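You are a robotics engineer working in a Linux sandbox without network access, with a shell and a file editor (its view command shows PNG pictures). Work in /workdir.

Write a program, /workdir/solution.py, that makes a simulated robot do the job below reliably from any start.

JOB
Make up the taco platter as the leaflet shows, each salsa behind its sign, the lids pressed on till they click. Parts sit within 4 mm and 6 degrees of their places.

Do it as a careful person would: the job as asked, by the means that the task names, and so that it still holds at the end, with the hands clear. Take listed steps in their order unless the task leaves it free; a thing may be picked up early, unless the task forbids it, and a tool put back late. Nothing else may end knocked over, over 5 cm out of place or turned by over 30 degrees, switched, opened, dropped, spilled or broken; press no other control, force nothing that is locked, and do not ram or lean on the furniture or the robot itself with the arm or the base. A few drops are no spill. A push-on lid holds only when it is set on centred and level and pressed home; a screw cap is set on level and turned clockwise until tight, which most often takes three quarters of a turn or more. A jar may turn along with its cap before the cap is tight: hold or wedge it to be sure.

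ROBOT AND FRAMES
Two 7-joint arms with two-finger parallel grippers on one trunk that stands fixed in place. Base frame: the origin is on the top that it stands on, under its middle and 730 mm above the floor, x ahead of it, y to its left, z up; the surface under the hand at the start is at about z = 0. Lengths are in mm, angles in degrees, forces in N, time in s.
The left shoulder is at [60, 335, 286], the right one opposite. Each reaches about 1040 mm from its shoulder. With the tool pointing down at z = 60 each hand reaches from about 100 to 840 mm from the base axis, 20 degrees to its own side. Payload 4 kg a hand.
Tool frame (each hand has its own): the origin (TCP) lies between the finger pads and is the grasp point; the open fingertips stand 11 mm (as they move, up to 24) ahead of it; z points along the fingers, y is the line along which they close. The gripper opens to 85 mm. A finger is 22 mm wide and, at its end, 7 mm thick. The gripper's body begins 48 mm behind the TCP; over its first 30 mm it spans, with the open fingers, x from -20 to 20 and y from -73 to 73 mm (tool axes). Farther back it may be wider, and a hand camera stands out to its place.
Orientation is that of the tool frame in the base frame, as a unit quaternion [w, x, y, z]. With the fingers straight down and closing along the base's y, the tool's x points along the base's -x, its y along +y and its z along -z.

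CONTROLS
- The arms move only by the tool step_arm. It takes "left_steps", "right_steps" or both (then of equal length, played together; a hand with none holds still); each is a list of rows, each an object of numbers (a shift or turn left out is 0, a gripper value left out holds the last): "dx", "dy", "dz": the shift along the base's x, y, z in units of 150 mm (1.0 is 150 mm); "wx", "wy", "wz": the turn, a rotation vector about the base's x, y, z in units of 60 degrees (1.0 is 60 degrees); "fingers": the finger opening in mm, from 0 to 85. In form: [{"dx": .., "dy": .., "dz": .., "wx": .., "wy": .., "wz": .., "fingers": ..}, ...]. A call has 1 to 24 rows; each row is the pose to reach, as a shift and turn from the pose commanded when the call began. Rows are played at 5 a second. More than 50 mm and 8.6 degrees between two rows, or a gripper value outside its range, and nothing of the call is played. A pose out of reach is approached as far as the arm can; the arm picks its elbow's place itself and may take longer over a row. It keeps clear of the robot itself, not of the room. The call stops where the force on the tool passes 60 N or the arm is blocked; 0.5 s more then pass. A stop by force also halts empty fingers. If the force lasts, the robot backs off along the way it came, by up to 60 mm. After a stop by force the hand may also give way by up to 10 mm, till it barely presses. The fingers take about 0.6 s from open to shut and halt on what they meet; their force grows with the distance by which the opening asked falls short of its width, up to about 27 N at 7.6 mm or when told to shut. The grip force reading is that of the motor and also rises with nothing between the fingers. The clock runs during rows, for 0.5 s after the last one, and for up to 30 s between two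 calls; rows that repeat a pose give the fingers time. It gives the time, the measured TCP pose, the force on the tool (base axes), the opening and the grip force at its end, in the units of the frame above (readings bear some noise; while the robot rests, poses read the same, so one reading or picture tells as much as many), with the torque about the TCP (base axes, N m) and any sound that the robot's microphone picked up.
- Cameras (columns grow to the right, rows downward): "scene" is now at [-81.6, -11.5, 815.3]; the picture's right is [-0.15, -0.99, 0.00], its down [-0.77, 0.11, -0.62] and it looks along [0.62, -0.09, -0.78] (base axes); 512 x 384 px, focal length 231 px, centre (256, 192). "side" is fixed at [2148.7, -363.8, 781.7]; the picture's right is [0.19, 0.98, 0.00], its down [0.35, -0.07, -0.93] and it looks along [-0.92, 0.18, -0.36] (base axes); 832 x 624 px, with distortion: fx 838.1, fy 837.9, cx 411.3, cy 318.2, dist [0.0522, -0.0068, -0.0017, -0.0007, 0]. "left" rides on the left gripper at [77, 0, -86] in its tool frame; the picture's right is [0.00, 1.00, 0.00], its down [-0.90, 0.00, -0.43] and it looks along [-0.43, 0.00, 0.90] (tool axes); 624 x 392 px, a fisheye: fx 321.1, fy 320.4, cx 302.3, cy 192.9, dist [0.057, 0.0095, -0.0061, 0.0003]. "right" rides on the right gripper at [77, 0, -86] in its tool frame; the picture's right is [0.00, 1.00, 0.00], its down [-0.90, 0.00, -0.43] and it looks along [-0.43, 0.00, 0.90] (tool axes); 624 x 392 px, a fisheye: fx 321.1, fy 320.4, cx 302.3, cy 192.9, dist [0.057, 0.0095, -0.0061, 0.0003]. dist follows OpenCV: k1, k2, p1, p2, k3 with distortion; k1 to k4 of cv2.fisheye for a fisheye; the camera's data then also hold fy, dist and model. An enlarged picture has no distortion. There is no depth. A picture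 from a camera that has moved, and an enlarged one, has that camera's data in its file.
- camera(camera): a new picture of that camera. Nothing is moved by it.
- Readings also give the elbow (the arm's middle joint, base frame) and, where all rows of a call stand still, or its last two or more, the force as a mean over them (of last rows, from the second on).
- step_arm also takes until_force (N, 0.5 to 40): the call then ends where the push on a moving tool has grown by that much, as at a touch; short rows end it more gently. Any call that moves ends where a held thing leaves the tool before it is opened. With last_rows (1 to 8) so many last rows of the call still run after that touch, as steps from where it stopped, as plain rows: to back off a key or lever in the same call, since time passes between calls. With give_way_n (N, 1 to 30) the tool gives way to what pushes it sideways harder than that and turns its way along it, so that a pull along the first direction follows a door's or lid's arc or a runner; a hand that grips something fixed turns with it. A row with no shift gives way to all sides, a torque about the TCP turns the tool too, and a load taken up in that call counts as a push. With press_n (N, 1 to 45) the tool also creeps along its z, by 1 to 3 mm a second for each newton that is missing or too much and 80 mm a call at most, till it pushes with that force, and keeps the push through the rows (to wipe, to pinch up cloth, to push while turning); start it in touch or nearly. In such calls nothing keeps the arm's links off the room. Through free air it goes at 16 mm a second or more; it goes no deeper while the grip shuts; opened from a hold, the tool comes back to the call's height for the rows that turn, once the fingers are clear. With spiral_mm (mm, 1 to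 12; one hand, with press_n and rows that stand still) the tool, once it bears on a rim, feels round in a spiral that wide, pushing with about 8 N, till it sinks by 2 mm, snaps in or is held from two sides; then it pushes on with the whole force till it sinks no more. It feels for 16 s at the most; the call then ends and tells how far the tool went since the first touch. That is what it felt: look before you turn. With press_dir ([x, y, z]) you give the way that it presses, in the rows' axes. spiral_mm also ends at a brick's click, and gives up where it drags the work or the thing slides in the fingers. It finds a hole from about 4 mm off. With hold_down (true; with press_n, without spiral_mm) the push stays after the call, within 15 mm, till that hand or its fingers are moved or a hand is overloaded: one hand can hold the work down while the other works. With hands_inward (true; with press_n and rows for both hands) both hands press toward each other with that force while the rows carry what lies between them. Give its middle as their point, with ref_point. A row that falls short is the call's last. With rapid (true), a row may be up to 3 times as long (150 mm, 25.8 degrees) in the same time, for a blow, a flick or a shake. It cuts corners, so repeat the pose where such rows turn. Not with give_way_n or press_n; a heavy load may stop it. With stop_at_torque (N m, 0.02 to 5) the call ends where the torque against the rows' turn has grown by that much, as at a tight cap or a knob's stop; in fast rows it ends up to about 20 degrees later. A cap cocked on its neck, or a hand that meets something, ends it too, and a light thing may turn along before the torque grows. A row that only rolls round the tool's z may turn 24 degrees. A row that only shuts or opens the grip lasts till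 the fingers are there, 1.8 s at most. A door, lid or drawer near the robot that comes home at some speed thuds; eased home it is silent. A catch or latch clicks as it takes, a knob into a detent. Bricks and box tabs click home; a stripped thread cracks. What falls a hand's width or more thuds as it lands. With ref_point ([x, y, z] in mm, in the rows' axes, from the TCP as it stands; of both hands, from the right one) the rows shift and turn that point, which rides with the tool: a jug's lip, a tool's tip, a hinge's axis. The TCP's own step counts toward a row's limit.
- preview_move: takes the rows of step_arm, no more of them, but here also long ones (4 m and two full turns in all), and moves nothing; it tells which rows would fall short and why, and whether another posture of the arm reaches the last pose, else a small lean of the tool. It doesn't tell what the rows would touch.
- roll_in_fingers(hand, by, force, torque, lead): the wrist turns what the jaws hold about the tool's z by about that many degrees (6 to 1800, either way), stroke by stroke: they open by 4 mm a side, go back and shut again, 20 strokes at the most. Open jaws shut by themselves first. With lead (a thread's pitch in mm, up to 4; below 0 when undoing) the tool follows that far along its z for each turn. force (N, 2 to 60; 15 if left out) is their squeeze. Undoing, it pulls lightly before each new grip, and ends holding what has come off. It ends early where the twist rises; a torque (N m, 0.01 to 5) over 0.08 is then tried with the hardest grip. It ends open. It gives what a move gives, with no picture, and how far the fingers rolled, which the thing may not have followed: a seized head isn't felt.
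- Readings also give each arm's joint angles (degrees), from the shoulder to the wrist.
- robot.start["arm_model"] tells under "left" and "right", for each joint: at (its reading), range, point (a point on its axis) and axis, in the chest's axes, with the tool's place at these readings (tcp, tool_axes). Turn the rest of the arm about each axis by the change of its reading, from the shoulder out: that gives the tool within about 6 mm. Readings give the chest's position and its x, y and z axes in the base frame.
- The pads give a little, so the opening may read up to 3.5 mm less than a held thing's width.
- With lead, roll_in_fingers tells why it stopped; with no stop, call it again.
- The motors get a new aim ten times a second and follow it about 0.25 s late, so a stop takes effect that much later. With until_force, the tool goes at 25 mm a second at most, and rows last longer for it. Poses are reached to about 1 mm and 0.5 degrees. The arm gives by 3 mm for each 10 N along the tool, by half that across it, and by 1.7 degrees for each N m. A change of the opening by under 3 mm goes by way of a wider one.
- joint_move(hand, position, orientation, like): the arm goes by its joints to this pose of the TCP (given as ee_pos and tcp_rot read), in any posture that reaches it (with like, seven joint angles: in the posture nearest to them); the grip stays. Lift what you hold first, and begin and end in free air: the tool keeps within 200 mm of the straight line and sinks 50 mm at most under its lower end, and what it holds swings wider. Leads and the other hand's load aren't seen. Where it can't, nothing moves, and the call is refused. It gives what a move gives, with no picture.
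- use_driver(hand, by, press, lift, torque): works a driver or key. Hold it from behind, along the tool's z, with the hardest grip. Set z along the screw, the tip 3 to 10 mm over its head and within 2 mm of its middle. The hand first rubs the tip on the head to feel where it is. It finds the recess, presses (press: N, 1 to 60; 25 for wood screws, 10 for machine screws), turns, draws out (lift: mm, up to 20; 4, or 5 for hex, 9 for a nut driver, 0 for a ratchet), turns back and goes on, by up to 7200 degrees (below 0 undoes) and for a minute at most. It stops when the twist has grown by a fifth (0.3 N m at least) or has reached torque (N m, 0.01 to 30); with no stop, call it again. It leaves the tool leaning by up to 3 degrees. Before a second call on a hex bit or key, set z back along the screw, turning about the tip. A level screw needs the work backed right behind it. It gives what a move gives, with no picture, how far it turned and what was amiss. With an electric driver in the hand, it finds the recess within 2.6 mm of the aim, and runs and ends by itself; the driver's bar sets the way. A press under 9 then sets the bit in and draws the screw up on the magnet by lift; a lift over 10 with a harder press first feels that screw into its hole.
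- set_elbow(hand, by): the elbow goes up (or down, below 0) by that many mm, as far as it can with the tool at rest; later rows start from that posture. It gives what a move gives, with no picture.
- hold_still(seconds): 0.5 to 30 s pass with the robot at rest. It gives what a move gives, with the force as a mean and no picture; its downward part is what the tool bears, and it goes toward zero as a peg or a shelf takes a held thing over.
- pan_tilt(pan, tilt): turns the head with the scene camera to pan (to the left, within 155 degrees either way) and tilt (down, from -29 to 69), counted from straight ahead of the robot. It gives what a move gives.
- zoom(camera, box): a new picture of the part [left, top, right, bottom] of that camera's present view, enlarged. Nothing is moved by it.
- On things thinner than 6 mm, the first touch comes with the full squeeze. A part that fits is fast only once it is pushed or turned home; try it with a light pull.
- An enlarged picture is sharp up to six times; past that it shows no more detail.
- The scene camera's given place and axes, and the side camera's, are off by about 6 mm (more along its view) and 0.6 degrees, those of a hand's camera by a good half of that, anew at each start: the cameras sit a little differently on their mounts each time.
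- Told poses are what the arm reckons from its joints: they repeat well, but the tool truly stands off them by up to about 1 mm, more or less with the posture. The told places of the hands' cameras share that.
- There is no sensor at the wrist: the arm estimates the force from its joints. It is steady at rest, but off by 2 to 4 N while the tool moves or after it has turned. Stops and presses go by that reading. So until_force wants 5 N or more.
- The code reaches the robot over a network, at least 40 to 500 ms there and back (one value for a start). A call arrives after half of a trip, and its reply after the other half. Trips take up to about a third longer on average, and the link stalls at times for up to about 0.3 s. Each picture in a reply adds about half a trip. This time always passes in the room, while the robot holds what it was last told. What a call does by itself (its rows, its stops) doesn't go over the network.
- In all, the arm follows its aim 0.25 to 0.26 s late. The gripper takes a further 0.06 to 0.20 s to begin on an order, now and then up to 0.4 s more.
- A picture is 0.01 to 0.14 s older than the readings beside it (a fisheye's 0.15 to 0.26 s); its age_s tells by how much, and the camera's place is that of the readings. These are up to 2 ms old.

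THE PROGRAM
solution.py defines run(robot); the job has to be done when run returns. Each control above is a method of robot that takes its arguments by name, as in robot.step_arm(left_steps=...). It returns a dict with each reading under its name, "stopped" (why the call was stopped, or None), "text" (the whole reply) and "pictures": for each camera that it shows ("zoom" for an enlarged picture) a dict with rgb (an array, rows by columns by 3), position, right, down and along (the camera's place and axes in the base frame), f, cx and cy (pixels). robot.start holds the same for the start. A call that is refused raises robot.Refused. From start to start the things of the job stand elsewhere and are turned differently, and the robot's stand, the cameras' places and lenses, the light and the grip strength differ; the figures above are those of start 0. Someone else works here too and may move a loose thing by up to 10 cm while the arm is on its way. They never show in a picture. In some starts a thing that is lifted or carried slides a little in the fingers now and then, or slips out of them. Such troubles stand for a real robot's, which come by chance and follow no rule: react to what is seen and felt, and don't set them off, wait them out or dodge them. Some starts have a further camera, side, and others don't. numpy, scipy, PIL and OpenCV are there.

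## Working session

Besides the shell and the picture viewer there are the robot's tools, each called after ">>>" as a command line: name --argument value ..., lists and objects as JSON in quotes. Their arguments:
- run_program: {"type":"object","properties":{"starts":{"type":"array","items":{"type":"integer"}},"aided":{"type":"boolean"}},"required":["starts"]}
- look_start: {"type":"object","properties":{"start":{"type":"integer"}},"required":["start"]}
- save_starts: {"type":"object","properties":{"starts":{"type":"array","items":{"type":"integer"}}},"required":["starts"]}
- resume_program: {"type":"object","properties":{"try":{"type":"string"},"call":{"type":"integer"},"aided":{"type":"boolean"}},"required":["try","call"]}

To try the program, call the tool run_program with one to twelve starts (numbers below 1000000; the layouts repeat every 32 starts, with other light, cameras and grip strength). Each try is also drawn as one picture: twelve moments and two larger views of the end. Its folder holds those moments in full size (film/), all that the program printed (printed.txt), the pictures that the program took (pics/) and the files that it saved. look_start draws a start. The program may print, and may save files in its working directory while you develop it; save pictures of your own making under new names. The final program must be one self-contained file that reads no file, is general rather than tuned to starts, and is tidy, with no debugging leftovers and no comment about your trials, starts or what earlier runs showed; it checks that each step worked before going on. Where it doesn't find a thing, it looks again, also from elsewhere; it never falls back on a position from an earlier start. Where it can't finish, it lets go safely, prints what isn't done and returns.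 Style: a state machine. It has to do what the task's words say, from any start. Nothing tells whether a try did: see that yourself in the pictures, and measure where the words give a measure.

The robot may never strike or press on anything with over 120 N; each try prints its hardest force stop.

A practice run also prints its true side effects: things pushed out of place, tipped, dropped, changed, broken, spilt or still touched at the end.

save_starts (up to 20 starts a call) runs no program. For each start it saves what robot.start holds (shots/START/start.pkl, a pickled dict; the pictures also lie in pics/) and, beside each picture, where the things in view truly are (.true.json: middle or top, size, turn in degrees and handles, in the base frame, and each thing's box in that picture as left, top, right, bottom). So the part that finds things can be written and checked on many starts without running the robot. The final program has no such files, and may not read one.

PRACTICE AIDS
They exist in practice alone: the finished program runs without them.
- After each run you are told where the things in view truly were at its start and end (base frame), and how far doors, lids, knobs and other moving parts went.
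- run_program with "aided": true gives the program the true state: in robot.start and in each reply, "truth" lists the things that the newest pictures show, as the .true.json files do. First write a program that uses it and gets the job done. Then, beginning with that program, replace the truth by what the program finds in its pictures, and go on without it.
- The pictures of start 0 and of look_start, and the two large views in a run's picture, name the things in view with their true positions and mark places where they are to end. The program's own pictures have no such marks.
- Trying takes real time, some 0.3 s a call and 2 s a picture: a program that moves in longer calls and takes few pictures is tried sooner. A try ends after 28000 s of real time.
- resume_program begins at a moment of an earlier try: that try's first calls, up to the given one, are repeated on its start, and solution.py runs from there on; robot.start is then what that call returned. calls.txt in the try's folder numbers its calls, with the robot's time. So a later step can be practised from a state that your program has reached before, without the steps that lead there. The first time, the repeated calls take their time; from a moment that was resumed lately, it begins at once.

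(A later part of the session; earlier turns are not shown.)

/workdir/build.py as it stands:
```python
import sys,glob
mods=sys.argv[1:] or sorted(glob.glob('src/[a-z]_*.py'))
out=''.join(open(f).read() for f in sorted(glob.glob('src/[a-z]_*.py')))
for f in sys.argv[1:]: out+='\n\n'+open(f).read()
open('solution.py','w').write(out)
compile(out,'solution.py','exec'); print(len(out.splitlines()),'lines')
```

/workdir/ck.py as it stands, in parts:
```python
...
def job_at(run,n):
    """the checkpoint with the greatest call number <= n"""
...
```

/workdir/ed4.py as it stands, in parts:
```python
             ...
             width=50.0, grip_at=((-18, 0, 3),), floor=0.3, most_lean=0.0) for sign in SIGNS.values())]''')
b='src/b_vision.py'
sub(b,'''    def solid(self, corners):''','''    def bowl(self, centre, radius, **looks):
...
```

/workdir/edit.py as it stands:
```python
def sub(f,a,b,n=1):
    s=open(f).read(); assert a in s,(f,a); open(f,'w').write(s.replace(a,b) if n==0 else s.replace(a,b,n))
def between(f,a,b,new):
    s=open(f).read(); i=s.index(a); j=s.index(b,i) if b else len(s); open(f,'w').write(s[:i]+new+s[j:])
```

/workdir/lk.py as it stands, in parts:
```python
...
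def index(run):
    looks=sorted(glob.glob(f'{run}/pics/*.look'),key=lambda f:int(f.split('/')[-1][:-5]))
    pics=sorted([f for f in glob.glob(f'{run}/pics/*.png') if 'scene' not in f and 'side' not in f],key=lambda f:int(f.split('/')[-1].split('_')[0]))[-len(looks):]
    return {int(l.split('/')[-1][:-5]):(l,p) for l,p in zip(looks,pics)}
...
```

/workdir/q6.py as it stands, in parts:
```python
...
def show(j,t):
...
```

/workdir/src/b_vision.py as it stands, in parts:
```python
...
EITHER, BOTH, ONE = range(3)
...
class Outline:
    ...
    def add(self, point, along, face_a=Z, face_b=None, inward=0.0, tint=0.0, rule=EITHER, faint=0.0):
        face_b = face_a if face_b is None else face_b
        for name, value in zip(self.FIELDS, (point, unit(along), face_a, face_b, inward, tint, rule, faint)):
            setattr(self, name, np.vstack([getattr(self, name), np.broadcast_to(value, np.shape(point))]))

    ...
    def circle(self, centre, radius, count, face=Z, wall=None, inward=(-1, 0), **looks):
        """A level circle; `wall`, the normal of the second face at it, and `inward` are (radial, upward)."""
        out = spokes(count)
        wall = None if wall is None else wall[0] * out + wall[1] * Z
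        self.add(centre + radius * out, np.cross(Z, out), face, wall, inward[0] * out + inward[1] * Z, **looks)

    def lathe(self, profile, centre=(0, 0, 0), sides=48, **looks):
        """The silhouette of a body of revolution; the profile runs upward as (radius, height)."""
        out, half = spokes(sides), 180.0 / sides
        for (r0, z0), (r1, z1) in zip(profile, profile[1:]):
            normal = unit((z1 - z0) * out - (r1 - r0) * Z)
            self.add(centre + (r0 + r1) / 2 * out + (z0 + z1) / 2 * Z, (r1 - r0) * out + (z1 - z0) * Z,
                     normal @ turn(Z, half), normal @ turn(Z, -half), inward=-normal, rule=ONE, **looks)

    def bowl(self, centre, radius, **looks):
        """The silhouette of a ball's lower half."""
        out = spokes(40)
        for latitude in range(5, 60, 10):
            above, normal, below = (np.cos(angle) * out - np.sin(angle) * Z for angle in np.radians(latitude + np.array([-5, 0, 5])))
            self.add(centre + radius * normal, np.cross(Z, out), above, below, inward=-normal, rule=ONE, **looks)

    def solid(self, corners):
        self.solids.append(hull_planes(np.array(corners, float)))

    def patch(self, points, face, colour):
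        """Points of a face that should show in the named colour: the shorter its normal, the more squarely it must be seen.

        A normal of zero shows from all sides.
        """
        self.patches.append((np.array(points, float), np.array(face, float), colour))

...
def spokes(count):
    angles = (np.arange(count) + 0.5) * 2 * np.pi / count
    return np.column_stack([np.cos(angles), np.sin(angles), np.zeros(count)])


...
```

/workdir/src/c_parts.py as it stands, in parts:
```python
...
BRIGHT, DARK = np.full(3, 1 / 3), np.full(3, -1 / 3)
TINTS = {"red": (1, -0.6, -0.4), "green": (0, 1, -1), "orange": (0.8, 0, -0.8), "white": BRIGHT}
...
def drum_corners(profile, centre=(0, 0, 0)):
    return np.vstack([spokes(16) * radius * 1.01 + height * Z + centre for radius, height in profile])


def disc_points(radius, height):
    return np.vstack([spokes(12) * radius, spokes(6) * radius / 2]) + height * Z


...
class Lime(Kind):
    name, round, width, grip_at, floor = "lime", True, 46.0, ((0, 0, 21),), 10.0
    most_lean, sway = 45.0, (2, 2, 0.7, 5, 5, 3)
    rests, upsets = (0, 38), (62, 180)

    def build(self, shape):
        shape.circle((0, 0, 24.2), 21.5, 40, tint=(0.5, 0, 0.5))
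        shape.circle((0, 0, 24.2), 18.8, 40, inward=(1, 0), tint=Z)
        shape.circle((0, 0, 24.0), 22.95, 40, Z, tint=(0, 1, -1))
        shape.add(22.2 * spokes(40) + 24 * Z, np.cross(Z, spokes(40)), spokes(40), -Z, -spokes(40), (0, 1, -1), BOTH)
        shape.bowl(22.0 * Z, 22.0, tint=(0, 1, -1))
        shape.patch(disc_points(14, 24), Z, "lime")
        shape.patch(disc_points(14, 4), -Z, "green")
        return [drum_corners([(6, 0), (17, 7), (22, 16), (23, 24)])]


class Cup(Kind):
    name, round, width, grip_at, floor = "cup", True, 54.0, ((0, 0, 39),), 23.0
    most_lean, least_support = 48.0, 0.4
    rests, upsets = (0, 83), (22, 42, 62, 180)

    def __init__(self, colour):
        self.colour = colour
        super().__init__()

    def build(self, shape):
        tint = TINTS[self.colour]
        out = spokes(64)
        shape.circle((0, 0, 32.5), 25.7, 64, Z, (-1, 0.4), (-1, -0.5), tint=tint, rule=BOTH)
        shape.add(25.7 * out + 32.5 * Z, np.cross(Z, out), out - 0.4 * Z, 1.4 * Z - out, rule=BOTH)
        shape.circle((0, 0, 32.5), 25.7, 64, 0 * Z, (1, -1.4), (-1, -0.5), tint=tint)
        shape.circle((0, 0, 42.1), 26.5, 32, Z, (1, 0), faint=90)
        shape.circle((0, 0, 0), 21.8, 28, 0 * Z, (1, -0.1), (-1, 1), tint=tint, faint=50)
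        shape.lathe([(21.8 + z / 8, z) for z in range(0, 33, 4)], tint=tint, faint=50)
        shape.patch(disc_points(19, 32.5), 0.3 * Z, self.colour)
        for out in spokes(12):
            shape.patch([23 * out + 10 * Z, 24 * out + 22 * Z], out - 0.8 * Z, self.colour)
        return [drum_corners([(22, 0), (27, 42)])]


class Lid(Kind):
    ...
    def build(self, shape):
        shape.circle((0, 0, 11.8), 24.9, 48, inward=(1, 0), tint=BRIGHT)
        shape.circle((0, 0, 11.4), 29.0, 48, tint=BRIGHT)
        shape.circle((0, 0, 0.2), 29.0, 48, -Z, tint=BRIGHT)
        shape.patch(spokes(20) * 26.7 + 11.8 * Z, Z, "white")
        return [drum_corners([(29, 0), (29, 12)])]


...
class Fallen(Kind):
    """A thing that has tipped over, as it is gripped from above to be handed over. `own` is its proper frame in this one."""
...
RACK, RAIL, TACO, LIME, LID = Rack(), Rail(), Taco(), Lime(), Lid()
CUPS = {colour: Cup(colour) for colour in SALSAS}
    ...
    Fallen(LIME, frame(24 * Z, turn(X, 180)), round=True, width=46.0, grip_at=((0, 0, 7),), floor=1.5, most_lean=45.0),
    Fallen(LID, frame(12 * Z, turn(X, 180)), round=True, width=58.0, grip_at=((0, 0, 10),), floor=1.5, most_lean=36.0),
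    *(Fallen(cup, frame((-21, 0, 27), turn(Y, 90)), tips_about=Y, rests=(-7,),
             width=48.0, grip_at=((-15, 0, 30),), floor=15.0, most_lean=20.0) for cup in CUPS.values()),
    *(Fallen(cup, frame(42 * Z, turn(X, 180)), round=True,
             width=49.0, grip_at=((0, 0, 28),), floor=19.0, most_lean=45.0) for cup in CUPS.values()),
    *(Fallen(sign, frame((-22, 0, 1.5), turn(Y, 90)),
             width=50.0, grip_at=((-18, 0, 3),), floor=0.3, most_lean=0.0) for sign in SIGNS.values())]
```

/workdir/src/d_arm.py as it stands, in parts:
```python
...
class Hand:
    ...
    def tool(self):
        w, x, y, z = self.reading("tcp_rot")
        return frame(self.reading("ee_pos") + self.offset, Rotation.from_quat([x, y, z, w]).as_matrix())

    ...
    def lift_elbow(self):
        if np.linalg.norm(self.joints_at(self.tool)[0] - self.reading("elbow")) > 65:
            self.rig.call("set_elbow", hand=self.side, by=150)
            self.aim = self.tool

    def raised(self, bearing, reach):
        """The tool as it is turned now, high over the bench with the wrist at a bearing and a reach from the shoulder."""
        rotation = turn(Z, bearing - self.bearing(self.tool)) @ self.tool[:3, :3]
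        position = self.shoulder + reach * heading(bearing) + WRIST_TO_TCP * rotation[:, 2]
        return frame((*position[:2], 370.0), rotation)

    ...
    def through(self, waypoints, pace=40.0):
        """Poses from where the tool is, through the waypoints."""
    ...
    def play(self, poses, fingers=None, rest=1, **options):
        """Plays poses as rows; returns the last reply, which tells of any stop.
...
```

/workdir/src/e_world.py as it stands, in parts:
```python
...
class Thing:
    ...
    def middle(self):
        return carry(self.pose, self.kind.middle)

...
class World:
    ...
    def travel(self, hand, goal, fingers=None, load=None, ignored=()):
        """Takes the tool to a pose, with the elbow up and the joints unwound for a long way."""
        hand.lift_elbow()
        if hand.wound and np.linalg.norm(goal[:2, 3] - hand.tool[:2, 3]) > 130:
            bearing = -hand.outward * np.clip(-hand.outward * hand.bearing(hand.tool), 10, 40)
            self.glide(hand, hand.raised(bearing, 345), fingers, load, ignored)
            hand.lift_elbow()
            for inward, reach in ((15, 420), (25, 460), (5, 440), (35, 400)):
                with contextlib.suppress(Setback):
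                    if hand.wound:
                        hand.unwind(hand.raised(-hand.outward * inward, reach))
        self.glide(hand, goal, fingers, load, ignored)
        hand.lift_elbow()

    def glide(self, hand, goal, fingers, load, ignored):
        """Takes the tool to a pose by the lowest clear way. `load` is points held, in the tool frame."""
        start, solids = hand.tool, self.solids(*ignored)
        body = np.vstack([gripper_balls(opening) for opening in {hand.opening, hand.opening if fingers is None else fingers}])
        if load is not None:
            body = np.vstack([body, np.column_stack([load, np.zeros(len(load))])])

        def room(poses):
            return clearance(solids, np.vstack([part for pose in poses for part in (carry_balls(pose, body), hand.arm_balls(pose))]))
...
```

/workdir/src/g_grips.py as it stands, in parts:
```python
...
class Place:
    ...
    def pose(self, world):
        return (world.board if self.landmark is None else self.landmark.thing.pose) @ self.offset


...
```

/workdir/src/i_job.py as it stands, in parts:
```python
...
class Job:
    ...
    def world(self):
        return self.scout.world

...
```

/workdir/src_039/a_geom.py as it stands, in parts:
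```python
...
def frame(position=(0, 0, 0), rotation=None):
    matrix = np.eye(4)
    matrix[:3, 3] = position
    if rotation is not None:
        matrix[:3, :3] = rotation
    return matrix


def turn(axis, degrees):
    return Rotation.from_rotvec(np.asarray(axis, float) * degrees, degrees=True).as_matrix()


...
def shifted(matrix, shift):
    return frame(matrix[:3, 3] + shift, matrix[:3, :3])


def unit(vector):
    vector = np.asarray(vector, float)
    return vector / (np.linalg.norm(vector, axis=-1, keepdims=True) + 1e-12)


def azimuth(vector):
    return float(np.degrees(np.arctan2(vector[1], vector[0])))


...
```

```bash
cd /workdir && cat src/i_job.py; cat t_odd.py; cat t_drop.py; cat q4.py | head -60
```

```text
# ---------------------------------------------------------------- the job

# What the numerical routines raise on a picture or a pose that they can make nothing of.
BAD_DATA = (ValueError, IndexError, ArithmeticError, QhullError, cv2.error)


class State(enum.Enum):
    SURVEY = enum.auto()
    CHOOSE = enum.auto()
    SEARCH = enum.auto()
    APPROACH = enum.auto()
    TAKE = enum.auto()
    HAND_OVER = enum.auto()
    PUT = enum.auto()
    RELEASE = enum.auto()
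    RECOVER = enum.auto()
    INSPECT = enum.auto()
    FINISH = enum.auto()
    DONE = enum.auto()


class Job:
    """The state machine: each state is a method that returns the next state."""
    MOST_SETBACKS, MOST_INSPECTIONS = 9, 3

    def __init__(self, robot):
        self.rig = Rig(robot)
        self.hands = list(self.rig.hands.values())
        self.scout = Scout(self.rig)
        self.places, self.place, self.porter, self.lost_at = [], None, None, None
        self.setbacks, self.failed_grips = collections.Counter(), collections.defaultdict(list)
        self.inspections = 0
        self.state = State.SURVEY

    @property
    def world(self):
        return self.scout.world

    def run(self):
        while self.state is not State.DONE:
            try:
                self.state = getattr(self, self.state.name.lower())()
            except (Setback, *BAD_DATA) as setback:
                print(f"Setback in {self.state.name}: {setback}.")
                self.state = self.after_setback()

    def after_setback(self):
        self.setbacks[self.place] += 1
        if self.state is State.FINISH:
            return State.DONE
        return State.FINISH if self.setbacks[self.place] > self.MOST_SETBACKS else State.RECOVER

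    def survey(self):
        scout = self.scout
        if scout.world is None:
            scout.find_bench()
        for hand in self.hands:
            if hand not in scout.calibrated:
                scout.calibrate(hand)
        if scout.order is None:
            scout.read_leaflet(self.hands[-1 - self.setbacks[None] % 2])
        scout.take_stock(SURVEY_YAWS[0])
        if any(scout.missing(kind) for kind, _ in KIT):
            scout.take_stock(SURVEY_YAWS[1])
        self.places = platter(scout.order)
        return State.CHOOSE

    def choose(self):
        """Picks the next place, the thing for it and the way to bring it there."""
        self.porter, self.place = None, next((place for place in self.places if place.thing is None), None)
        if self.place is None:
            return State.INSPECT
        target = self.place.pose(self.world)
        loose = [thing for thing in self.world.things if thing.kind is self.place.kind and thing.place is None]
        loose.sort(key=lambda thing: np.linalg.norm(thing.middle - target[:3, 3]) + 1000 * self.scout.doubt(thing) + 5 * thing.tilt)
        if not loose:
            return State.SEARCH
        for thing in loose:
            if thing.kind is not LID and misfit(thing, target) < 1:
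                return self.fill(thing)
        for route in (self.direct_route, self.route_by_stopover):
            for thing in loose:
                self.porter = route(thing, target)
                if self.porter:
                    return State.APPROACH
        self.lost_at = loose[0].middle
        self.world.forget(loose[0])
        raise Setback(f"no hand can bring the {self.place.kind.title} to its place")

    def fill(self, thing):
        self.place.thing, thing.place = thing, self.place
        return State.CHOOSE

    def leg(self, thing, place):
        """Who brings a thing to a place: one hand, or two in turn for a thing that has tipped over."""
        world, failed = self.world, self.failed_grips[self.place]
        target, solids = place.pose(world), world.solids(thing)
        grip = plan_grip(self.hands, thing, target, solids, failed)
        options = [Porter(self.scout, thing, place, grip, failed)] if grip else []
        for fallen in [Thing(thing.kind, thing.pose).fall(kind) for kind in FALLEN if kind.proper is thing.kind]:
            for giver, taker in itertools.permutations(self.hands) if thing.tilt > 25 and fallen.tilt < 50 else ():
                handover = Handover(world, giver, taker, fallen.kind, target, solids)
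                grip = handover.pick(fallen, failed)
                options += [Giver(self.scout, thing, place, grip, failed, handover)] if grip else []
        return min(options, key=lambda porter: porter.grip.cost, default=None)

    def direct_route(self, thing, target):
        return self.leg(thing, self.place)

    def route_by_stopover(self, thing, target):
        """The first leg of a way by a spot where the thing is gripped anew: for a sign, an empty slot."""
        world, kind, solids = self.world, thing.kind, self.world.solids(thing)
        if kind in SIGNS.values():
            slots = [place.pose(world) for place in self.places if place.kind in SIGNS.values() and place.thing is None]
            return self.first_leg(thing, slots, target)
        side = np.sign(thing.middle[1] - world.board[1, 3])
        for clutter in map(self.scout.clutter, (side, -side)):
            porter = self.first_leg(thing, bare_spots(world, kind, clutter, solids)[:12], target)
            if porter:
                return porter
        return None

    def first_leg(self, thing, spots, target):
        options = []
        for pose in spots:
            second = plan_grip(self.hands, Thing(thing.kind, pose), target, self.world.solids(thing))
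            porter = second and self.leg(thing, stopover(self.world, thing.kind, pose))
            if porter:
                options.append((porter.grip.cost + second.cost + len(options), porter))
            if len(options) == 3:
                break
        return min(options, key=lambda option: option[0])[1] if options else None

    def search(self):
        """Looks for the missing thing near where it was lost, then over the whole bench from several sides."""
        scout, kind = self.scout, self.place.kind
        lost_at, self.lost_at = self.lost_at, None
        if lost_at is not None:
            seated = Thing(kind, self.place.pose(self.world))
            seated.seat = seated.pose
            if np.linalg.norm(seated.middle - lost_at) < 60 and scout.confirm(seated):
                self.world.things.append(seated)
            else:
                scout.look_round(lost_at)
        if scout.missing(kind):
            scout.take_stock(SURVEY_YAWS[self.setbacks[self.place] % len(SURVEY_YAWS)], upset=True)
        if not any(thing.kind is kind and thing.place is None for thing in self.world.things):
            scout.misses += 1
            raise Setback(f"the {kind.title} is not in sight")
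        scout.misses = 0
        return State.CHOOSE

    def approach(self):
        self.porter.approach()
        return State.TAKE

    def take(self):
        self.porter.take()
        return State.HAND_OVER if isinstance(self.porter, Giver) else State.PUT

    def hand_over(self):
        giver = self.porter
        self.porter = giver.hand_over()
        self.scout.working = self.porter.hand
        giver.withdraw(giver)
        self.porter.check_grip()
        return State.PUT

    def put(self):
        self.porter.put()
        return State.RELEASE

    def release(self):
        porter, thing = self.porter, self.porter.thing
        seated = porter.release()
        if porter.place is not self.place:
            return State.CHOOSE
        if seated:
            return self.fill(thing)
        print(f"The {thing.kind.title} is off its place and is set anew.")
        self.failed_grips[self.place].append(porter.grip)
        self.setbacks[self.place] += 1
        return State.CHOOSE if self.setbacks[self.place] <= self.MOST_SETBACKS else State.FINISH

    def recover(self):
        """Frees the hand, putting back what it holds, and strikes off the thing so that it is sought anew."""
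        porter, self.porter = self.porter, None
        if porter and porter.clicked:
            self.fill(porter.thing)
            self.free_hand(porter)
        elif porter:
            self.failed_grips[self.place].append(porter.grip)
            self.free_hand(porter)
            self.lost_at = porter.thing.middle
            self.world.forget(porter.thing)
        elif self.scout.working:
            self.scout.back_off()
        if not self.places:
            return State.SURVEY
        return State.CHOOSE if self.lost_at is None else State.SEARCH

    @staticmethod
    def free_hand(porter):
        for remedy in (porter.put_back, porter.set_down):
            if porter.holding and not porter.clicked:
                try:
                    remedy()
                except Setback as setback:
                    print(f"Setback while setting the {porter.kind.title} down: {setback}.")
        try:
            porter.let_go()
        except Setback as setback:
            print(f"Setback while letting go: {setback}.")

    def inspect(self):
        """Looks the platter over and reopens each place whose thing is seen to be off. Clicked lids stay."""
        self.inspections += 1
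        world, covered = self.world, [place.landmark for place in self.places]
        covered += [place for place in self.places if place.kind is LID]
        for y in (-85.0, 85.0):
            shot = self.scout.view_area(world.on_bench(15, y, 50), (135, 110), 290.0, (-20, 0, 20))
            board = fit(BOARD, [world.masked(shot)], world.board, (2, 2, 0.7, 0.15, 0.15, 0.5), (3, 2, 1.5, 1, 0.8))
            shot.told = world.board @ inverse(board) @ shot.told
            for place in self.places:
                if place.thing and place not in covered and carry(inverse(world.board), place.thing.middle)[1] * y > 0:
                    self.reopen_if_off(place, shot)
        undone = any(place.thing is None for place in self.places)
        return State.CHOOSE if undone and self.inspections <= self.MOST_INSPECTIONS else State.FINISH

    def reopen_if_off(self, place, shot):
        """Takes a close look at a thing that does not seem to sit right, and believes that."""
        thing, seat = place.thing, place.pose(self.world)
        with contextlib.suppress(Setback):
            measure(thing, [shot], self.world)
            if misfit(thing, seat) < 1.1:
                return
        thing.pose = thing.seat = seat
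        if not self.scout.confirm(thing):
            self.world.forget(thing)
            self.lost_at = thing.middle
        if thing not in self.world.things or misfit(thing, seat) > 1.1:
            print(f"The {place.name} is off its place.")
            place.thing = thing.place = None

    def finish(self):
        if self.porter:
            self.free_hand(self.porter)
        for hand in self.hands if self.world else ():
            try:
                self.scout.park(hand)
            except Setback as setback:
                print(f"Setback while parking: {setback}.")
        undone = [place.name for place in self.places if place.thing is None] if self.places else ["the whole platter"]
        print(f"Not done: {', '.join(undone)}." if undone else "The platter is made up.")
        return State.DONE


def run(robot):
    Job(robot).run()
# ---- dev only: scenarios that put parts into odd poses
def _scenario():
    for n in range(1000):
        try: os.makedirs('/workdir/scen/%d'%n); return n
        except FileExistsError: pass
def _odd():
    n=_scenario(); names,tricks,drops=SCEN[n%len(SCEN)]; tricks=dict(tricks); DROP_P.clear(); DROP_P.update(drops); print('scenario',n,names)
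    survey,choose,after,put=Job.survey,Job.choose,Job.after_setback,Porter.put
    Job.MOST_SETBACKS=6; J={}
    def survey2(self):
        r=survey(self); self.places=[p for p in self.places if p.kind.name in names]; return r
    def after2(self):
        r=after(self)
        if r is State.FINISH and self.place:
            print('GIVE UP',self.place.name); dbg('GIVE UP',self.place.name)
            if self.porter: self.free_hand(self.porter)
            self.porter=None; self.lost_at=None
            self.places=[p for p in self.places if p is not self.place and p.landmark is not self.place]; return State.CHOOSE
        return r
    def choose2(self):
        if J.get('flipped'):
            t=J.pop('flipped'); self.porter=None
            while isinstance(t.kind,Fallen): t.restore()
            for yaw in (0,90):
                self.scout.view_area(t.middle,np.full(2,55.),230.,yaw+np.array([-20,0,20]))
            self.lost_at=t.middle; self.world.things.remove(t); dbg('  DROP flipped',t.kind.title,t.middle.round()); return State.SEARCH
        r=choose(self)
        if r is State.APPROACH and tricks.get(self.place.name)=='flip' and self.porter.thing.tilt<20:
            del tricks[self.place.name]; t=self.porter.thing; k=t.kind
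            down=[f for f in FALLEN if f.proper is k and f.round][0]
            up=Fallen(down,inverse(down.own),round=True,width=k.width,grip_at=k.grip_at,floor=k.floor,most_lean=k.most_lean); FALLEN.append(up)
            spot=frame((*t.middle[:2],self.world.level_under(t.middle))); t.fall(down)
            po=self.leg(t,stopover(self.world,down,spot))
            if po: self.porter=po; J['flipped']=t; J['job']=self
            else: t.restore(); print('no flip')
        return r
    def put2(self):
        if tricks.get(self.place.name)=='lean' and self.origin is not None:
            del tricks[self.place.name]; way=np.random.default_rng().choice([-1,1])
            goal=self.tool_for(shifted(self.origin@frame((0,way*9,0),turn(X,way*22)),20*Z)); self.hand.move(over(goal,self.load),goal,pace=15.)
            self.hand.set_fingers(80); self.thing.pose=self.hand.tool@self.held; self.held=None; dbg('  DROP lean'); raise Setback('TEST LEAN')
        put(self)
    Job.survey,Job.choose,Job.after_setback,Porter.put=survey2,choose2,after2,put2
SCEN=[(('rack','taco','lime'),{'taco 1':'lean','taco 3':'lean','lime 1':'flip'},dict(taco=0.5,lime=0.6)),
      (('rail','cup','lid'),{'red cup':'flip','lid of the green cup':'flip'},dict(rail=0.6,cup=0.6,lid=0.5)),
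      (('sign',),{},dict(sign=0.85))]
DROPS=2
_run=run
def run(robot):
    _odd(); _run(robot)
# ---- dev only: the harness lets go of the load in mid-carry to exercise the recovery
def _inject():
    rng=np.random.default_rng(); done=collections.Counter(); take,put,run_=Porter.take,Porter.put,Hand.run; armed={}
    def take2(self):
        armed.clear()
        if done[self.place.name]<DROPS and self.place.name!='stopover' and not isinstance(self,Giver) and rng.random()<DROP_P.get(self.kind.name,0):
            done[self.place.name]+=1; armed.update(porter=self,phase='rise' if rng.random()<0.3 else 'wait')
        take(self)
    def put2(self):
        if armed.get('phase')=='wait': armed['phase']='travel'
        try: put(self)
        finally: armed.clear()
    def run2(self,poses,fingers=None):
        p=armed.get('porter')
        if p and p.hand is self and p.holding and armed['phase']!='wait':
            k=len(poses)-1 if armed['phase']=='rise' else int(rng.integers(0,len(poses)))
            armed.clear(); poses=list(poses[:k+3]); lead=poses[:max(0,k-18)]; poses=poses[len(lead):]; k-=len(lead)
            if lead: self.play(lead,rest=0)
            w=p.kind.width
            rows=[dict(zip(("dx","dy","dz","wx","wy","wz"),map(float,step_between(self.aim,q)/ROW_UNITS)),fingers=float(w+5 if i>=k else w-p.kind.squeeze)) for i,q in enumerate(poses+poses[-1:])]
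            self.rig.call('step_arm',**{self.side+'_steps':rows}); self.aim=self.tool; self.set_fingers(w-p.kind.squeeze)
            dbg('  DROP',p.kind.title,self.tool[:3,3].round())
            raise Setback('TEST DROP')
        run_(self,poses,fingers)
    Porter.take,Porter.put,Hand.run=take2,put2,run2
DROPS=1
DROP_P=dict(rack=0.4,rail=0.4,taco=0.3,lime=0.4,cup=0.3,lid=0.3,sign=0.3)
_inject()
from ck import *
run='runs/040_start16'
shots=[]
for i in sorted(index(run)):
    if i<258 or i>313: continue
    s=shot_of(run,i); T=[t for t in s.truth or [] if 'lime' in t['name'] and t['tilt']>170]
    if not T: continue
    c=np.array(T[0]['centre']); u=s.project(c)
    if s.holds(u,40) and unblocked(s,c+spokes(8)*26).all(): shots.append(s); print(i,round(angle_between(s.camera[:3,3]-c,Z)),c,end='; '); C=c
zs=(0,2,5,9,13,17,21,24)
def build(p):
    o=Outline(); out=spokes(48); P=[(p['r%d'%z],z) for z in zs]
    N=[-Z+0*out]+[unit((z1-z0)*out-(r1-r0)*Z) for (r0,z0),(r1,z1) in zip(P,P[1:])]+[Z+0*out]
    for (r,z),a,b in zip(P,N,N[1:]): o.add(r*out+z*Z,np.cross(Z,out),a,b,inward=-unit(a+b),rule=EITHER,tint=(0,1,-1))
    M=frame((p['x'],p['y'],36),turn(X,180))
    o.rule[:]=ONE
    if 'frozen' in G: o.face_a,o.face_b=G['frozen']
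    return o,lambda s:M,lambda s:s.mount
print(); G={}
par=dict(x=C[0],y=C[1],**{'r%d'%z:r for z,r in zip(zs,(11.5,14,16.8,19.3,21,22,22.7,23))})
par,o,pf=geofit(build,par,dict(x=2,y=2,**{'r%d'%z:1.5 for z in zs}),shots,(3,2,1.5,1,1))
from montage import montage
ims=[]
for s in shots[-4:]+shots[:4]:
    img=draw(s,o,pf(s)); u=s.project(C+box_corners((-30,30),(-30,30),(-12,12))); lo=np.maximum(u.min(0),0).astype(int); hi=u.max(0).astype(int); ims.append(cv2.resize(img[lo[1]:hi[1],lo[0]:hi[0]],(300,300)))
montage(ims,'view/b.png',4,1.0)
```

```bash
cd /workdir && cp -r src src_040 && cat > /tmp/e1.py <<'EOF'
from edit import *
between('b_vision','    def bowl(self','    def solid(self','''    def girdles(self, profile, **looks):
        """The silhouette of a body of revolution where it runs along the lower corners of the profile."""
        out = spokes(40)
        faces = [unit((z1 - z0) * out - (r1 - r0) * Z) for (r0, z0), (r1, z1) in zip(profile, profile[1:])]
        for (radius, height), below, above in zip(profile, [-Z] + faces, faces):
            self.add(radius * out + height * Z, np.cross(Z, out), below, above, inward=-unit(below + above), rule=ONE, **looks)

''')
between('c_parts','        shape.circle((0, 0, 24.0), 22.95','class Cup(Kind)','''        shape.circle((0, 0, 24.0), 22.95, 40, Z, (1, -0.16), tint=peel)
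        shape.girdles(profile, tint=peel)
        shape.lathe(profile, tint=peel, faint=50)
        shape.patch(disc_points(14, 24), 0.5 * Z, "lime")
        shape.patch(disc_points(14, 1), -0.5 * Z, "green")
        for out in spokes(12):
            shape.patch([16.4 * out + 5 * Z, 20.8 * out + 13 * Z], 0.25 * out - 0.1 * Z, "green")
        return [drum_corners(profile[::2] + profile[-1:])]


''')
sub('c_parts','''        shape.circle((0, 0, 24.2), 21.5, 40, tint=(0.5, 0, 0.5))
''','''        profile = [(11.5, 0), (13.5, 2), (16.4, 5), (18.9, 9), (20.8, 13), (21.9, 17), (22.45, 21), (22.95, 24)]
        peel = TINTS["green"]
        shape.circle((0, 0, 24.2), 21.5, 40, tint=(0.5, 0, 0.5))
''')
sub('c_parts','rests, upsets = (0, 38), (62, 180)','rests, upsets = (0, 38), (56, 74, 180)')
sub('c_parts','(22, 42, 62, 180)','(22, 42, 62)')
sub('c_parts','        shape.circle((0, 0, 0.2), 29.0, 48, -Z, tint=BRIGHT)\n','')
sub('c_parts','''    Fallen(LID, frame(12 * Z, turn(X, 180)), round=True, width=58.0, grip_at=((0, 0, 10),), floor=1.5, most_lean=36.0),
''','')
sub('c_parts','''    *(Fallen(cup, frame(42 * Z, turn(X, 180)), round=True,
             width=49.0, grip_at=((0, 0, 28),), floor=19.0, most_lean=45.0) for cup in CUPS.values()),
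''','')
sub('c_parts','floor=0.3, most_lean=0.0)','floor=0.3, most_lean=20.0)')
sub('g_grips','< 165','< 128')
between('e_world','        if hand.wound and np.linalg.norm','    def glide(','''        if hand.wound and np.linalg.norm(goal[:2, 3] - hand.tool[:2, 3]) > 130:
            self.unwind(hand, fingers, load, ignored)
        self.glide(hand, goal, fingers, load, ignored)
        hand.lift_elbow()

    def unwind(self, hand, *burden):
        """Takes the tool high over the bench, or straight up where the joints forbid that, and into the plain posture."""
        bearing = -hand.outward * np.clip(-hand.outward * hand.bearing(hand.tool), 10, 40)
        try:
            self.glide(hand, hand.raised(bearing, 345), *burden)
        except Setback:
            hand.play(hand.through([shifted(hand.tool, max(370 - hand.tool[2, 3], 1) * Z)], 20.0))
        hand.lift_elbow()
        for inward, reach in ((15, 420), (25, 460), (5, 440), (35, 400)):
            with contextlib.suppress(Setback):
                if hand.wound and hand.tool[2, 3] > 250:
                    hand.unwind(hand.raised(-hand.outward * inward, reach))

''')
EOF
cat edit.py; python /tmp/e1.py 2>&1 || PYTHONPATH=. python /tmp/e1.py; python build.py harness.py t_job.py; cat q5.py q6.py q2.py ck.py
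```

```text
def sub(f,a,b,n=1):
    s=open(f).read(); assert a in s,(f,a); open(f,'w').write(s.replace(a,b) if n==0 else s.replace(a,b,n))
def between(f,a,b,new):
    s=open(f).read(); i=s.index(a); j=s.index(b,i) if b else len(s); open(f,'w').write(s[:i]+new+s[j:])
Traceback (most recent call last):
  File "/tmp/e1.py", line 2, in <module>
    between('b_vision','    def bowl(self','    def solid(self','''    def girdles(self, profile, **looks):
    ~~~~~~~^^^^^^^^^^^^^^^^^^^^^^^^^^^^^^^^^^^^^^^^^^^^^^^^^^^^^^^^^^^^^^^^^^^^^^^^^^^^^^^^^^^^^^^^^^^^^^^^
  File "/workdir/edit.py", line 4, in between
    s=open(f).read(); i=s.index(a); j=s.index(b,i) if b else len(s); open(f,'w').write(s[:i]+new+s[j:])
      ~~~~^^^
FileNotFoundError: [Errno 2] No such file or directory: 'b_vision'
2508 lines
from ck import *
name=sys.argv[1]; rows=[]
for run in sorted(glob.glob('runs/03[579]_start*')):
    for f in sorted(glob.glob(run+'/in*_m*.pkl')):
        k=pickle.load(open(f,'rb'))[0]
        if k[0]!=name: continue
        w,t,shots=world_of(run,f)
        if not shots[-1].truth: continue
        try: m=measure(t,shots,w)
        except Setback: print('lost',f); continue
        v=versus(t,shots[-1])
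        if v: rows.append([*v[0],v[1]-v[2],m,t.seat is not None])
r=np.array(rows)
for s in (0,1):
    q=r[r[:,5]==s]; print(len(q),'mean',q.mean(0),'sd',q.std(0),'max',np.abs(q).max(0),'min merit',q[:,4].min())
from q2 import *
def show(j,t):
    t0=time.time(); po=j.leg(t,j.place)
    if po is None: print(' no leg','cpu %.1f'%(time.time()-t0)); return
    g=po.grip; x=''
    if isinstance(po,Giver):
        c,tool=po.handover.catch(g.hold); o=c.hand; ot=tool@inverse(g.hold)@po.kind.own@spin(c.take_spin)@c.hold
        x='H w%d (%.0f l%.0f tw%.0f/%.0f lean %.0f)'%(po.kind.width,c.cost,-lean_and_yaw(c.hold[:3,:3])[0][1],g.hand.twist(tool),o.twist(ot),angle_between(tool[:3,2],-Z))
        tool=po.kind.like(t.pose)@spin(g.take_spin)@g.hold
    else: tool=t.pose@spin(g.take_spin)@g.hold
    print(' leg',g.hand.side,'cost %.1f'%g.cost,'gap',g.take_gap,'tool lean %.0f'%angle_between(tool[:3,2],-Z),x,'cpu %.1f'%(time.time()-t0))
if __name__=='__main__':
  for run,n,kind,k in (('039_start130',156,TACO,1),('039_start133',301,TACO,2),('039_start137',254,CUPS['red'],1),('039_start138',189,LIME,1)):
    j,f,shots=rounds(run,n,kind,drop=k); ts=[]
    for m,p in f[:k]:
        t=Thing(kind,settle(kind,[j.world.masked(s) for s in shots],p,j.world)[1]); j.world.things.append(t); ts.append(t)
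    j.failed_grips=collections.defaultdict(list)
    for t in ts: print(t.middle.round()); show(j,t)
    if k>1:
        j.world.things.remove(ts[0]); show(j,ts[1]); j.world.things.append(ts[0]); j.world.things.remove(ts[1]); show(j,ts[0])
from ck import *
def rounds(run,n,kind,point=None,drop=1):
    run='runs/'+run; j=job_at(run,n); w=j.world; sc=j.scout
    ids=[i for i in sorted(index(run)) if i>n]; shots=[shot_of(run,i) for i in ids[:2]]
    th=j.porter.thing if j.porter else None
    w.things=[t for t in w.things if t is not th and not (drop>1 and t.kind is kind and t.place is None)]
    centre=shots[0].on_level(shots[0].size/2,MAT_TOP); half=np.full(2,165.)
    t0=time.time(); plans=[Plan(s,centre,half+40,l) for s in shots for l in (6.,34.,62.)]
    found=detect(kind,plans,w,sc.missing(kind),w.solids(),True)
    print(run,ids[:2],kind.title,'missing',sc.missing(kind),'cpu %.1f'%(time.time()-t0))
    for m,p in found[:6]:
        m2,p2=settle(kind,[w.masked(s) for s in shots],p,w); t=Thing(kind,p2)
        print('  %.2f -> %.2f'%(m,m2),t.middle.round(),versus(t,shots[0]),w.vacant(t,w.solids()))
    return j,found,shots
if __name__=='__main__':
    rounds('039_start130',156,TACO)
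    rounds('039_start133',301,TACO,drop=2)
    rounds('039_start133',133,RAIL)
    rounds('039_start137',254,CUPS['red'])
    rounds('039_start138',189,LIME)
    rounds('039_start139',452,LID)
    rounds('039_start139',525,LID)
from lk import *
import os,time
_src=open('harness.py').read()
_DEV={'n':0}; _KINDS=KINDS
exec(_src[_src.index('def _thaw'):_src.index('def checkpoint')])
def job_at(run,n):
    """the checkpoint with the greatest call number <= n"""
    best=None
    for f in glob.glob(run+'/ck_*.pkl'):
        k,fr=pickle.load(open(f,'rb'))
        if k<=n and (best is None or k>best[0]): best=(k,fr)
    class R: pass
    _DEV['robot']=R()
    print('ck',best[0]); return _thaw(best[1],{})
def six(m): return np.r_[m[:3,3],rotation_vector(m[:3,:3])]Traceback (most recent call last):
  File "/tmp/e1.py", line 2, in <module>
    between('b_vision','    def bowl(self','    def solid(self','''    def girdles(self, profile, **looks):
    ~~~~~~~^^^^^^^^^^^^^^^^^^^^^^^^^^^^^^^^^^^^^^^^^^^^^^^^^^^^^^^^^^^^^^^^^^^^^^^^^^^^^^^^^^^^^^^^^^^^^^^^
            """The silhouette of a body of revolution where it runs along the lower corners of the profile."""
            ^^^^^^^^^^^^^^^^^^^^^^^^^^^^^^^^^^^^^^^^^^^^^^^^^^^^^^^^^^^^^^^^^^^^^^^^^^^^^^^^^^^^^^^^^^^^^^^^^^
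    ...<4 lines>...
    
    
    ''')
    ^^^^
  File "/workdir/edit.py", line 4, in between
    s=open(f).read(); i=s.index(a); j=s.index(b,i) if b else len(s); open(f,'w').write(s[:i]+new+s[j:])
      ~~~~^^^
FileNotFoundError: [Errno 2] No such file or directory: 'b_vision'
```

```bash
cd /workdir && cat > edit.py <<'EOF'
import os
def _p(f): return f if os.path.exists(f) else 'src/'+f+'.py'
def sub(f,a,b,n=1):
    f=_p(f); s=open(f).read(); assert a in s,(f,a); open(f,'w').write(s.replace(a,b) if n==0 else s.replace(a,b,n))
def between(f,a,b,new):
    f=_p(f); s=open(f).read(); i=s.index(a); j=s.index(b,i) if b else len(s); open(f,'w').write(s[:i]+new+s[j:])
EOF
PYTHONPATH=. python /tmp/e1.py; python build.py harness.py t_job.py; python q5.py lime; cat lk.py; for s in 5 9 10 16; do echo == $s; grep -n -E "DROP|Setback|GIVE" runs/040_start$s/printed.txt | head -40; done; ls runs/040_start5 | head -20
```

```text
2515 lines
57 mean [0.29 0.12 0.14 0.05 0.51 0.  ] sd [0.61 0.61 0.23 0.16 0.04 0.  ] max [1.44 1.68 1.07 0.64 0.54 0.  ] min merit 0.3645398960696381
36 mean [0.08 0.23 0.19 0.38 0.59 1.  ] sd [0.89 0.58 0.16 0.26 0.05 0.  ] max [2.21 1.57 0.56 1.13 0.64 1.  ] min merit 0.4778081602760732
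from geofit import *
import functools
np.set_printoptions(suppress=True,precision=2,linewidth=200)
_kk=lambda k:(k.name+('F'+'%d'%k.width*(k.round or k.width==60) if isinstance(k,Fallen) else ''),k.colour)
KINDS={_kk(k):k for k in [k for k,_ in KIT]+FALLEN}
@functools.cache
def index(run):
    looks=sorted(glob.glob(f'{run}/pics/*.look'),key=lambda f:int(f.split('/')[-1][:-5]))
    pics=sorted([f for f in glob.glob(f'{run}/pics/*.png') if 'scene' not in f and 'side' not in f],key=lambda f:int(f.split('/')[-1].split('_')[0]))[-len(looks):]
    return {int(l.split('/')[-1][:-5]):(l,p) for l,p in zip(looks,pics)}
@functools.cache
def cams(run):
    out={}
    def walk(f):
        if isinstance(f,tuple) and f and f[0]=='O' and f[1]=='Hand': out[f[3]['side'][1]]=f[3]['camera_in_tool'][1]
        if isinstance(f,dict): f=list(f.values())
        if isinstance(f,(tuple,list)):
            for v in f: walk(v)
    walk(pickle.load(open(glob.glob(run+'/ck_*.pkl')[0],'rb'))); return out
def shot_of(run,i,blinds=True):
    l,p=index(run)[i]; d=pickle.load(open(l,'rb'))
    s=Shot(loadpic(p),d['mount'],d['gains']); s.tool=d['tool']; s.id=i; s.opening=d['opening']; s.side=d['side']; s.truth=d['truth']
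    assert abs(np.linalg.norm(s.told[:3,3]-s.tool[:3,3])-115.4)<6,(l,p)
    s.told=d['told'] if 'told' in d else s.tool@cams(run)[s.side]
    if blinds: s.blinds=[hull_planes(carry(s.tool,h)) for h in gripper_hulls(s.opening+3.4,1.2)]
    return s
def world_of(run,f):
    k,pose,seat,ids,board,things=pickle.load(open(f,'rb'))
    w=World(board); w.things=[Thing(KINDS[a],p) for a,p in things]; t=Thing(KINDS[k],pose); t.seat=seat; w.things.append(t)
    return w,t,[shot_of(run,i) for i in ids]
def versus(thing,s):
    T=[t for t in s.truth or [] if thing.kind.name in t['name'] and (thing.kind.colour or '') in t['name']]
    if not T: return None
    t=min(T,key=lambda t:np.linalg.norm(np.array(t['centre'])-thing.middle)); p=Thing(thing.kind,thing.pose); p.restore()
    return thing.middle-t['centre'],p.tilt,t['tilt']
== 5
2:red sign @ 55: Setback in PUT: TEST DROP.
3:red sign @ 77: Setback in TAKE: the red sign is not in the grip.
4:red sign @ 96: Setback in TAKE: the red sign is not in the grip.
5:red sign @ 117: Setback in TAKE: the red sign is not in the grip.
6:red sign @ 139: Setback in TAKE: the red sign is not in the grip.
7:red sign @ 161: Setback in TAKE: the red sign is not in the grip.
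8:red sign @ 184: Setback in TAKE: the red sign is not in the grip.
9:GIVE UP red sign
10:green sign @ 202: Setback in TAKE: TEST DROP.
11:green sign @ 219: Setback in TAKE: TEST DROP.
14:orange sign @ 331: Setback in PUT: TEST DROP.
15:orange sign @ 339: Setback in CHOOSE: no hand can bring the orange sign to its place.
16:orange sign @ 347: Setback in CHOOSE: no hand can bring the orange sign to its place.
17:orange sign @ 355: Setback in CHOOSE: no hand can bring the orange sign to its place.
18:orange sign @ 363: Setback in CHOOSE: no hand can bring the orange sign to its place.
19:orange sign @ 371: Setback in CHOOSE: no hand can bring the orange sign to its place.
20:orange sign @ 379: Setback in CHOOSE: no hand can bring the orange sign to its place.
21:GIVE UP orange sign
22:white sign @ 392: Setback in TAKE: TEST DROP.
23:white sign @ 411: Setback in TAKE: TEST DROP.
24:white sign @ 422: Setback in APPROACH: the white sign cannot be gripped as planned.
== 9
3:green sign @ 113: Setback in TAKE: TEST DROP.
4:green sign @ 134: Setback in TAKE: TEST DROP.
5:orange sign @ 177: Setback in PUT: TEST DROP.
6:orange sign @ 183: Setback in CHOOSE: no hand can bring the orange sign to its place.
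7:orange sign @ 189: Setback in CHOOSE: no hand can bring the orange sign to its place.
8:orange sign @ 198: Setback in CHOOSE: no hand can bring the orange sign to its place.
9:orange sign @ 206: Setback in CHOOSE: no hand can bring the orange sign to its place.
10:orange sign @ 214: Setback in CHOOSE: no hand can bring the orange sign to its place.
11:orange sign @ 222: Setback in CHOOSE: no hand can bring the orange sign to its place.
12:GIVE UP orange sign
13:white sign @ 236: Setback in TAKE: TEST DROP.
14:white sign @ 254: Setback in PUT: TEST DROP.
18:white sign @ 287: Setback in SEARCH: the white sign is not in sight.
19:white sign @ 309: Setback in CHOOSE: no hand can bring the white sign to its place.
20:white sign @ 323: Setback in APPROACH: the white sign is not seen where it was.
21:white sign @ 352: Setback in CHOOSE: no hand can bring the white sign to its place.
22:white sign @ 388: Setback in APPROACH: the white sign is not seen where it was.
23:GIVE UP white sign
== 10
2:taco 1 @ 73: Setback in PUT: TEST LEAN.
3:taco 2 @ 114: Setback in TAKE: TEST DROP.
4:taco 3 @ 153: Setback in PUT: the right arm was stopped (stopped in row 4 (right hand): the arm was blocked (forearm on something outside); the commanded pose is now the measured one).
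5:Setback while setting the taco down: the right arm was stopped (stopped in row 3 (right hand): the arm was blocked (forearm on something outside); the commanded pose is now the measured one).
6:taco 3 @ 175: Setback in TAKE: the taco is not in the grip.
7:taco 3 @ 195: Setback in PUT: TEST DROP.
9:lime 1 @ 236: Setback in TAKE: TEST DROP.
10:lime 1 @ 254: Setback in PUT: TEST DROP.
14:lime 2 @ 319: Setback in SEARCH: the lime is not in sight.
17:lime 2 @ 339: Setback in SEARCH: the lime is not in sight.
19:lime 2 @ 357: Setback in SEARCH: the lime is not in sight.
21:lime 2 @ 375: Setback in SEARCH: the lime is not in sight.
24:lime 2 @ 395: Setback in SEARCH: the lime is not in sight.
26:lime 2 @ 413: Setback in SEARCH: the lime is not in sight.
28:lime 2 @ 431: Setback in SEARCH: the lime is not in sight.
29:GIVE UP lime 2
== 16
2:taco 1 @ 76: Setback in TAKE: TEST DROP.
3:taco 1 @ 95: Setback in PUT: TEST LEAN.
4:taco 2 @ 128: Setback in TAKE: the right arm was stopped (stopped in row 9 (right hand): the held thing left the tool; the commanded pose is now the measured one).
6:lime 1 @ 281: Setback in PUT: TEST DROP.
7:lime 2 @ 327: Setback in HAND_OVER: the lime is not between the fingers.
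8:lime 2 @ 361: Setback in HAND_OVER: the lime is not between the fingers.
9:lime 2 @ 387: Setback in HAND_OVER: the right arm was stopped (stopped in row 18 (right hand): the arm was blocked (upper arm on something outside); the commanded pose is now the measured one).
10:lime 2 @ 421: Setback in HAND_OVER: the right arm fell short.
11:Setback while setting the lime down: the right arm fell short.
12:lime 2 @ 434: Setback in SEARCH: the right arm fell short.
13:lime 2 @ 437: Setback in RECOVER: the right arm fell short.
14:lime 2 @ 440: Setback in RECOVER: the right arm fell short.
15:GIVE UP lime 2
calls.txt
ck_1021.0_469.3_95.1.pkl
ck_1033.9_469.3_95.4.pkl
ck_1037.4_469.3_95.7.pkl
ck_125.7_552.5_-370.5.pkl
ck_148.6_645.3_-370.4.pkl
ck_186.8_642.2_-370.4.pkl
ck_223.9_642.7_-370.4.pkl
ck_266.2_651.0_-370.5.pkl
ck_312.8_650.7_-369.8.pkl
ck_354.3_642.7_-369.9.pkl
ck_386.6_469.7_51.4.pkl
ck_424.0_438.8_-369.6.pkl
ck_462.4_434.1_-369.5.pkl
ck_492.2_399.2_-369.5.pkl
ck_523.7_668.8_-369.7.pkl
ck_527.0_668.9_-369.7.pkl
ck_549.3_470.3_-52.5.pkl
ck_579.0_470.2_-52.9.pkl
ck_582.5_470.2_-53.0.pkl
```

```bash
cd /workdir && cat > q7.py <<'EOF'
from q6 import *
def loose(run,n):
    j=job_at('runs/'+run,n); j.failed_grips=collections.defaultdict(list)
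    j.place=next(p for p in j.places if p.thing is None)
    for t in j.world.things:
        if t.kind is j.place.kind and t.place is None:
            print(run,n,t.kind.title,t.middle.round(),'tilt %.0f'%t.tilt,'z az %.0f'%azimuth(t.pose[:3,2]),'roll %.0f'%np.degrees(np.arcsin(t.pose[2,1]))); show(j,t); return j,t
    print('none')
if __name__=='__main__':
    for run,n in (('040_start5',70),('040_start5',339),('040_start9',183),('040_start9',309),('040_start16',300)): loose(run,n)
EOF
python q7.py; python - <<'EOF'
from q2 import *
for n in (290,296,300,305):
    try:
        j=job_at('runs/040_start10',n); print(j.state,j.place and j.place.name)
    except Exception as e: print(e)
print(open('runs/040_start10/printed.txt').read()[-2500:])
EOF
ls runs/040_start10 | grep -v -E "^ck|pkl"; 
```

```text
ck 64
040_start5 70 red sign [647.  51.  33.] tilt 74 z az -2 roll -0
 leg left cost 10.0 gap 9.0 tool lean 6 H w50 (4 l16 tw-75/77 lean 48) cpu 0.9
ck 339
040_start5 339 orange sign [669. 279.  15.] tilt 90 z az -0 roll -2
 no leg cpu 0.7
ck 183
040_start9 183 orange sign [742. 191.   4.] tilt 94 z az -82 roll 16
 no leg cpu 0.4
ck 309
040_start9 309 white sign [743. 498.   9.] tilt 91 z az 180 roll -1
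 no leg cpu 0.5
ck 297
040_start16 300 lime [ 468. -244.   27.] tilt 176 z az -65 roll 4
 leg right cost 13.9 gap 9.0 tool lean 42 H w46 (3 l20 tw-123/36 lean 64) cpu 4.6
ck 281
State.CHOOSE lime 1
ck 292
State.PUT lime 1
ck 298
State.RELEASE lime 1
ck 301
State.CHOOSE lime 1
scenario 3 ('rack', 'taco', 'lime')
taco 1 @ 73: Setback in PUT: TEST LEAN.
taco 2 @ 114: Setback in TAKE: TEST DROP.
taco 3 @ 153: Setback in PUT: the right arm was stopped (stopped in row 4 (right hand): the arm was blocked (forearm on something outside); the commanded pose is now the measured one).
Setback while setting the taco down: the right arm was stopped (stopped in row 3 (right hand): the arm was blocked (forearm on something outside); the commanded pose is now the measured one).
taco 3 @ 175: Setback in TAKE: the taco is not in the grip.
taco 3 @ 195: Setback in PUT: TEST DROP.
no flip
lime 1 @ 236: Setback in TAKE: TEST DROP.
lime 1 @ 254: Setback in PUT: TEST DROP.
Second look: the lime is not seen where it was.
Second look: the lime is not seen where it was.
Second look: the lime is not seen where it was.
lime 2 @ 319: Setback in SEARCH: the lime is not in sight.
Second look: the lime is not seen where it was.
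Second look: the lime is not seen where it was.
lime 2 @ 339: Setback in SEARCH: the lime is not in sight.
Second look: the lime is not seen where it was.
lime 2 @ 357: Setback in SEARCH: the lime is not in sight.
Second look: the lime is not seen where it was.
lime 2 @ 375: Setback in SEARCH: the lime is not in sight.
Second look: the lime is not seen where it was.
Second look: the lime is not seen where it was.
lime 2 @ 395: Setback in SEARCH: the lime is not in sight.
Second look: the lime is not seen where it was.
lime 2 @ 413: Setback in SEARCH: the lime is not in sight.
Second look: the lime is not seen where it was.
lime 2 @ 431: Setback in SEARCH: the lime is not in sight.
GIVE UP lime 2
The platter is made up.
t 818 calls 438 cpu 145 real 1368 MB 346

calls.txt
dbg.txt
film
film.png
log.txt
m0042.jpg
m0045.jpg
m0053.jpg
m0056.jpg
m0061.jpg
m0063.jpg
m0066.jpg
m0080.jpg
m0083.jpg
m0091.jpg
m0096.jpg
m0101.jpg
m0103.jpg
m0106.jpg
m0122.jpg
m0126.jpg
m0134.jpg
m0137.jpg
m0142.jpg
m0144.jpg
m0147.jpg
m0164.jpg
m0166.jpg
m0169.jpg
m0183.jpg
m0185.jpg
m0188.jpg
m0203.jpg
m0207.jpg
m0217.jpg
m0220.jpg
m0224.jpg
m0227.jpg
m0230.jpg
m0244.jpg
m0247.jpg
m0279.jpg
m0281.jpg
m0283.jpg
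m0286.jpg
m0294.jpg
m0297.jpg
m0301.jpg
m0316.jpg
m0319.jpg
m0337.jpg
m0339.jpg
m0357.jpg
m0375.jpg
m0393.jpg
m0395.jpg
m0413.jpg
m0431.jpg
m0433.jpg
m0436.jpg
pics
printed.txt
solution.py
```

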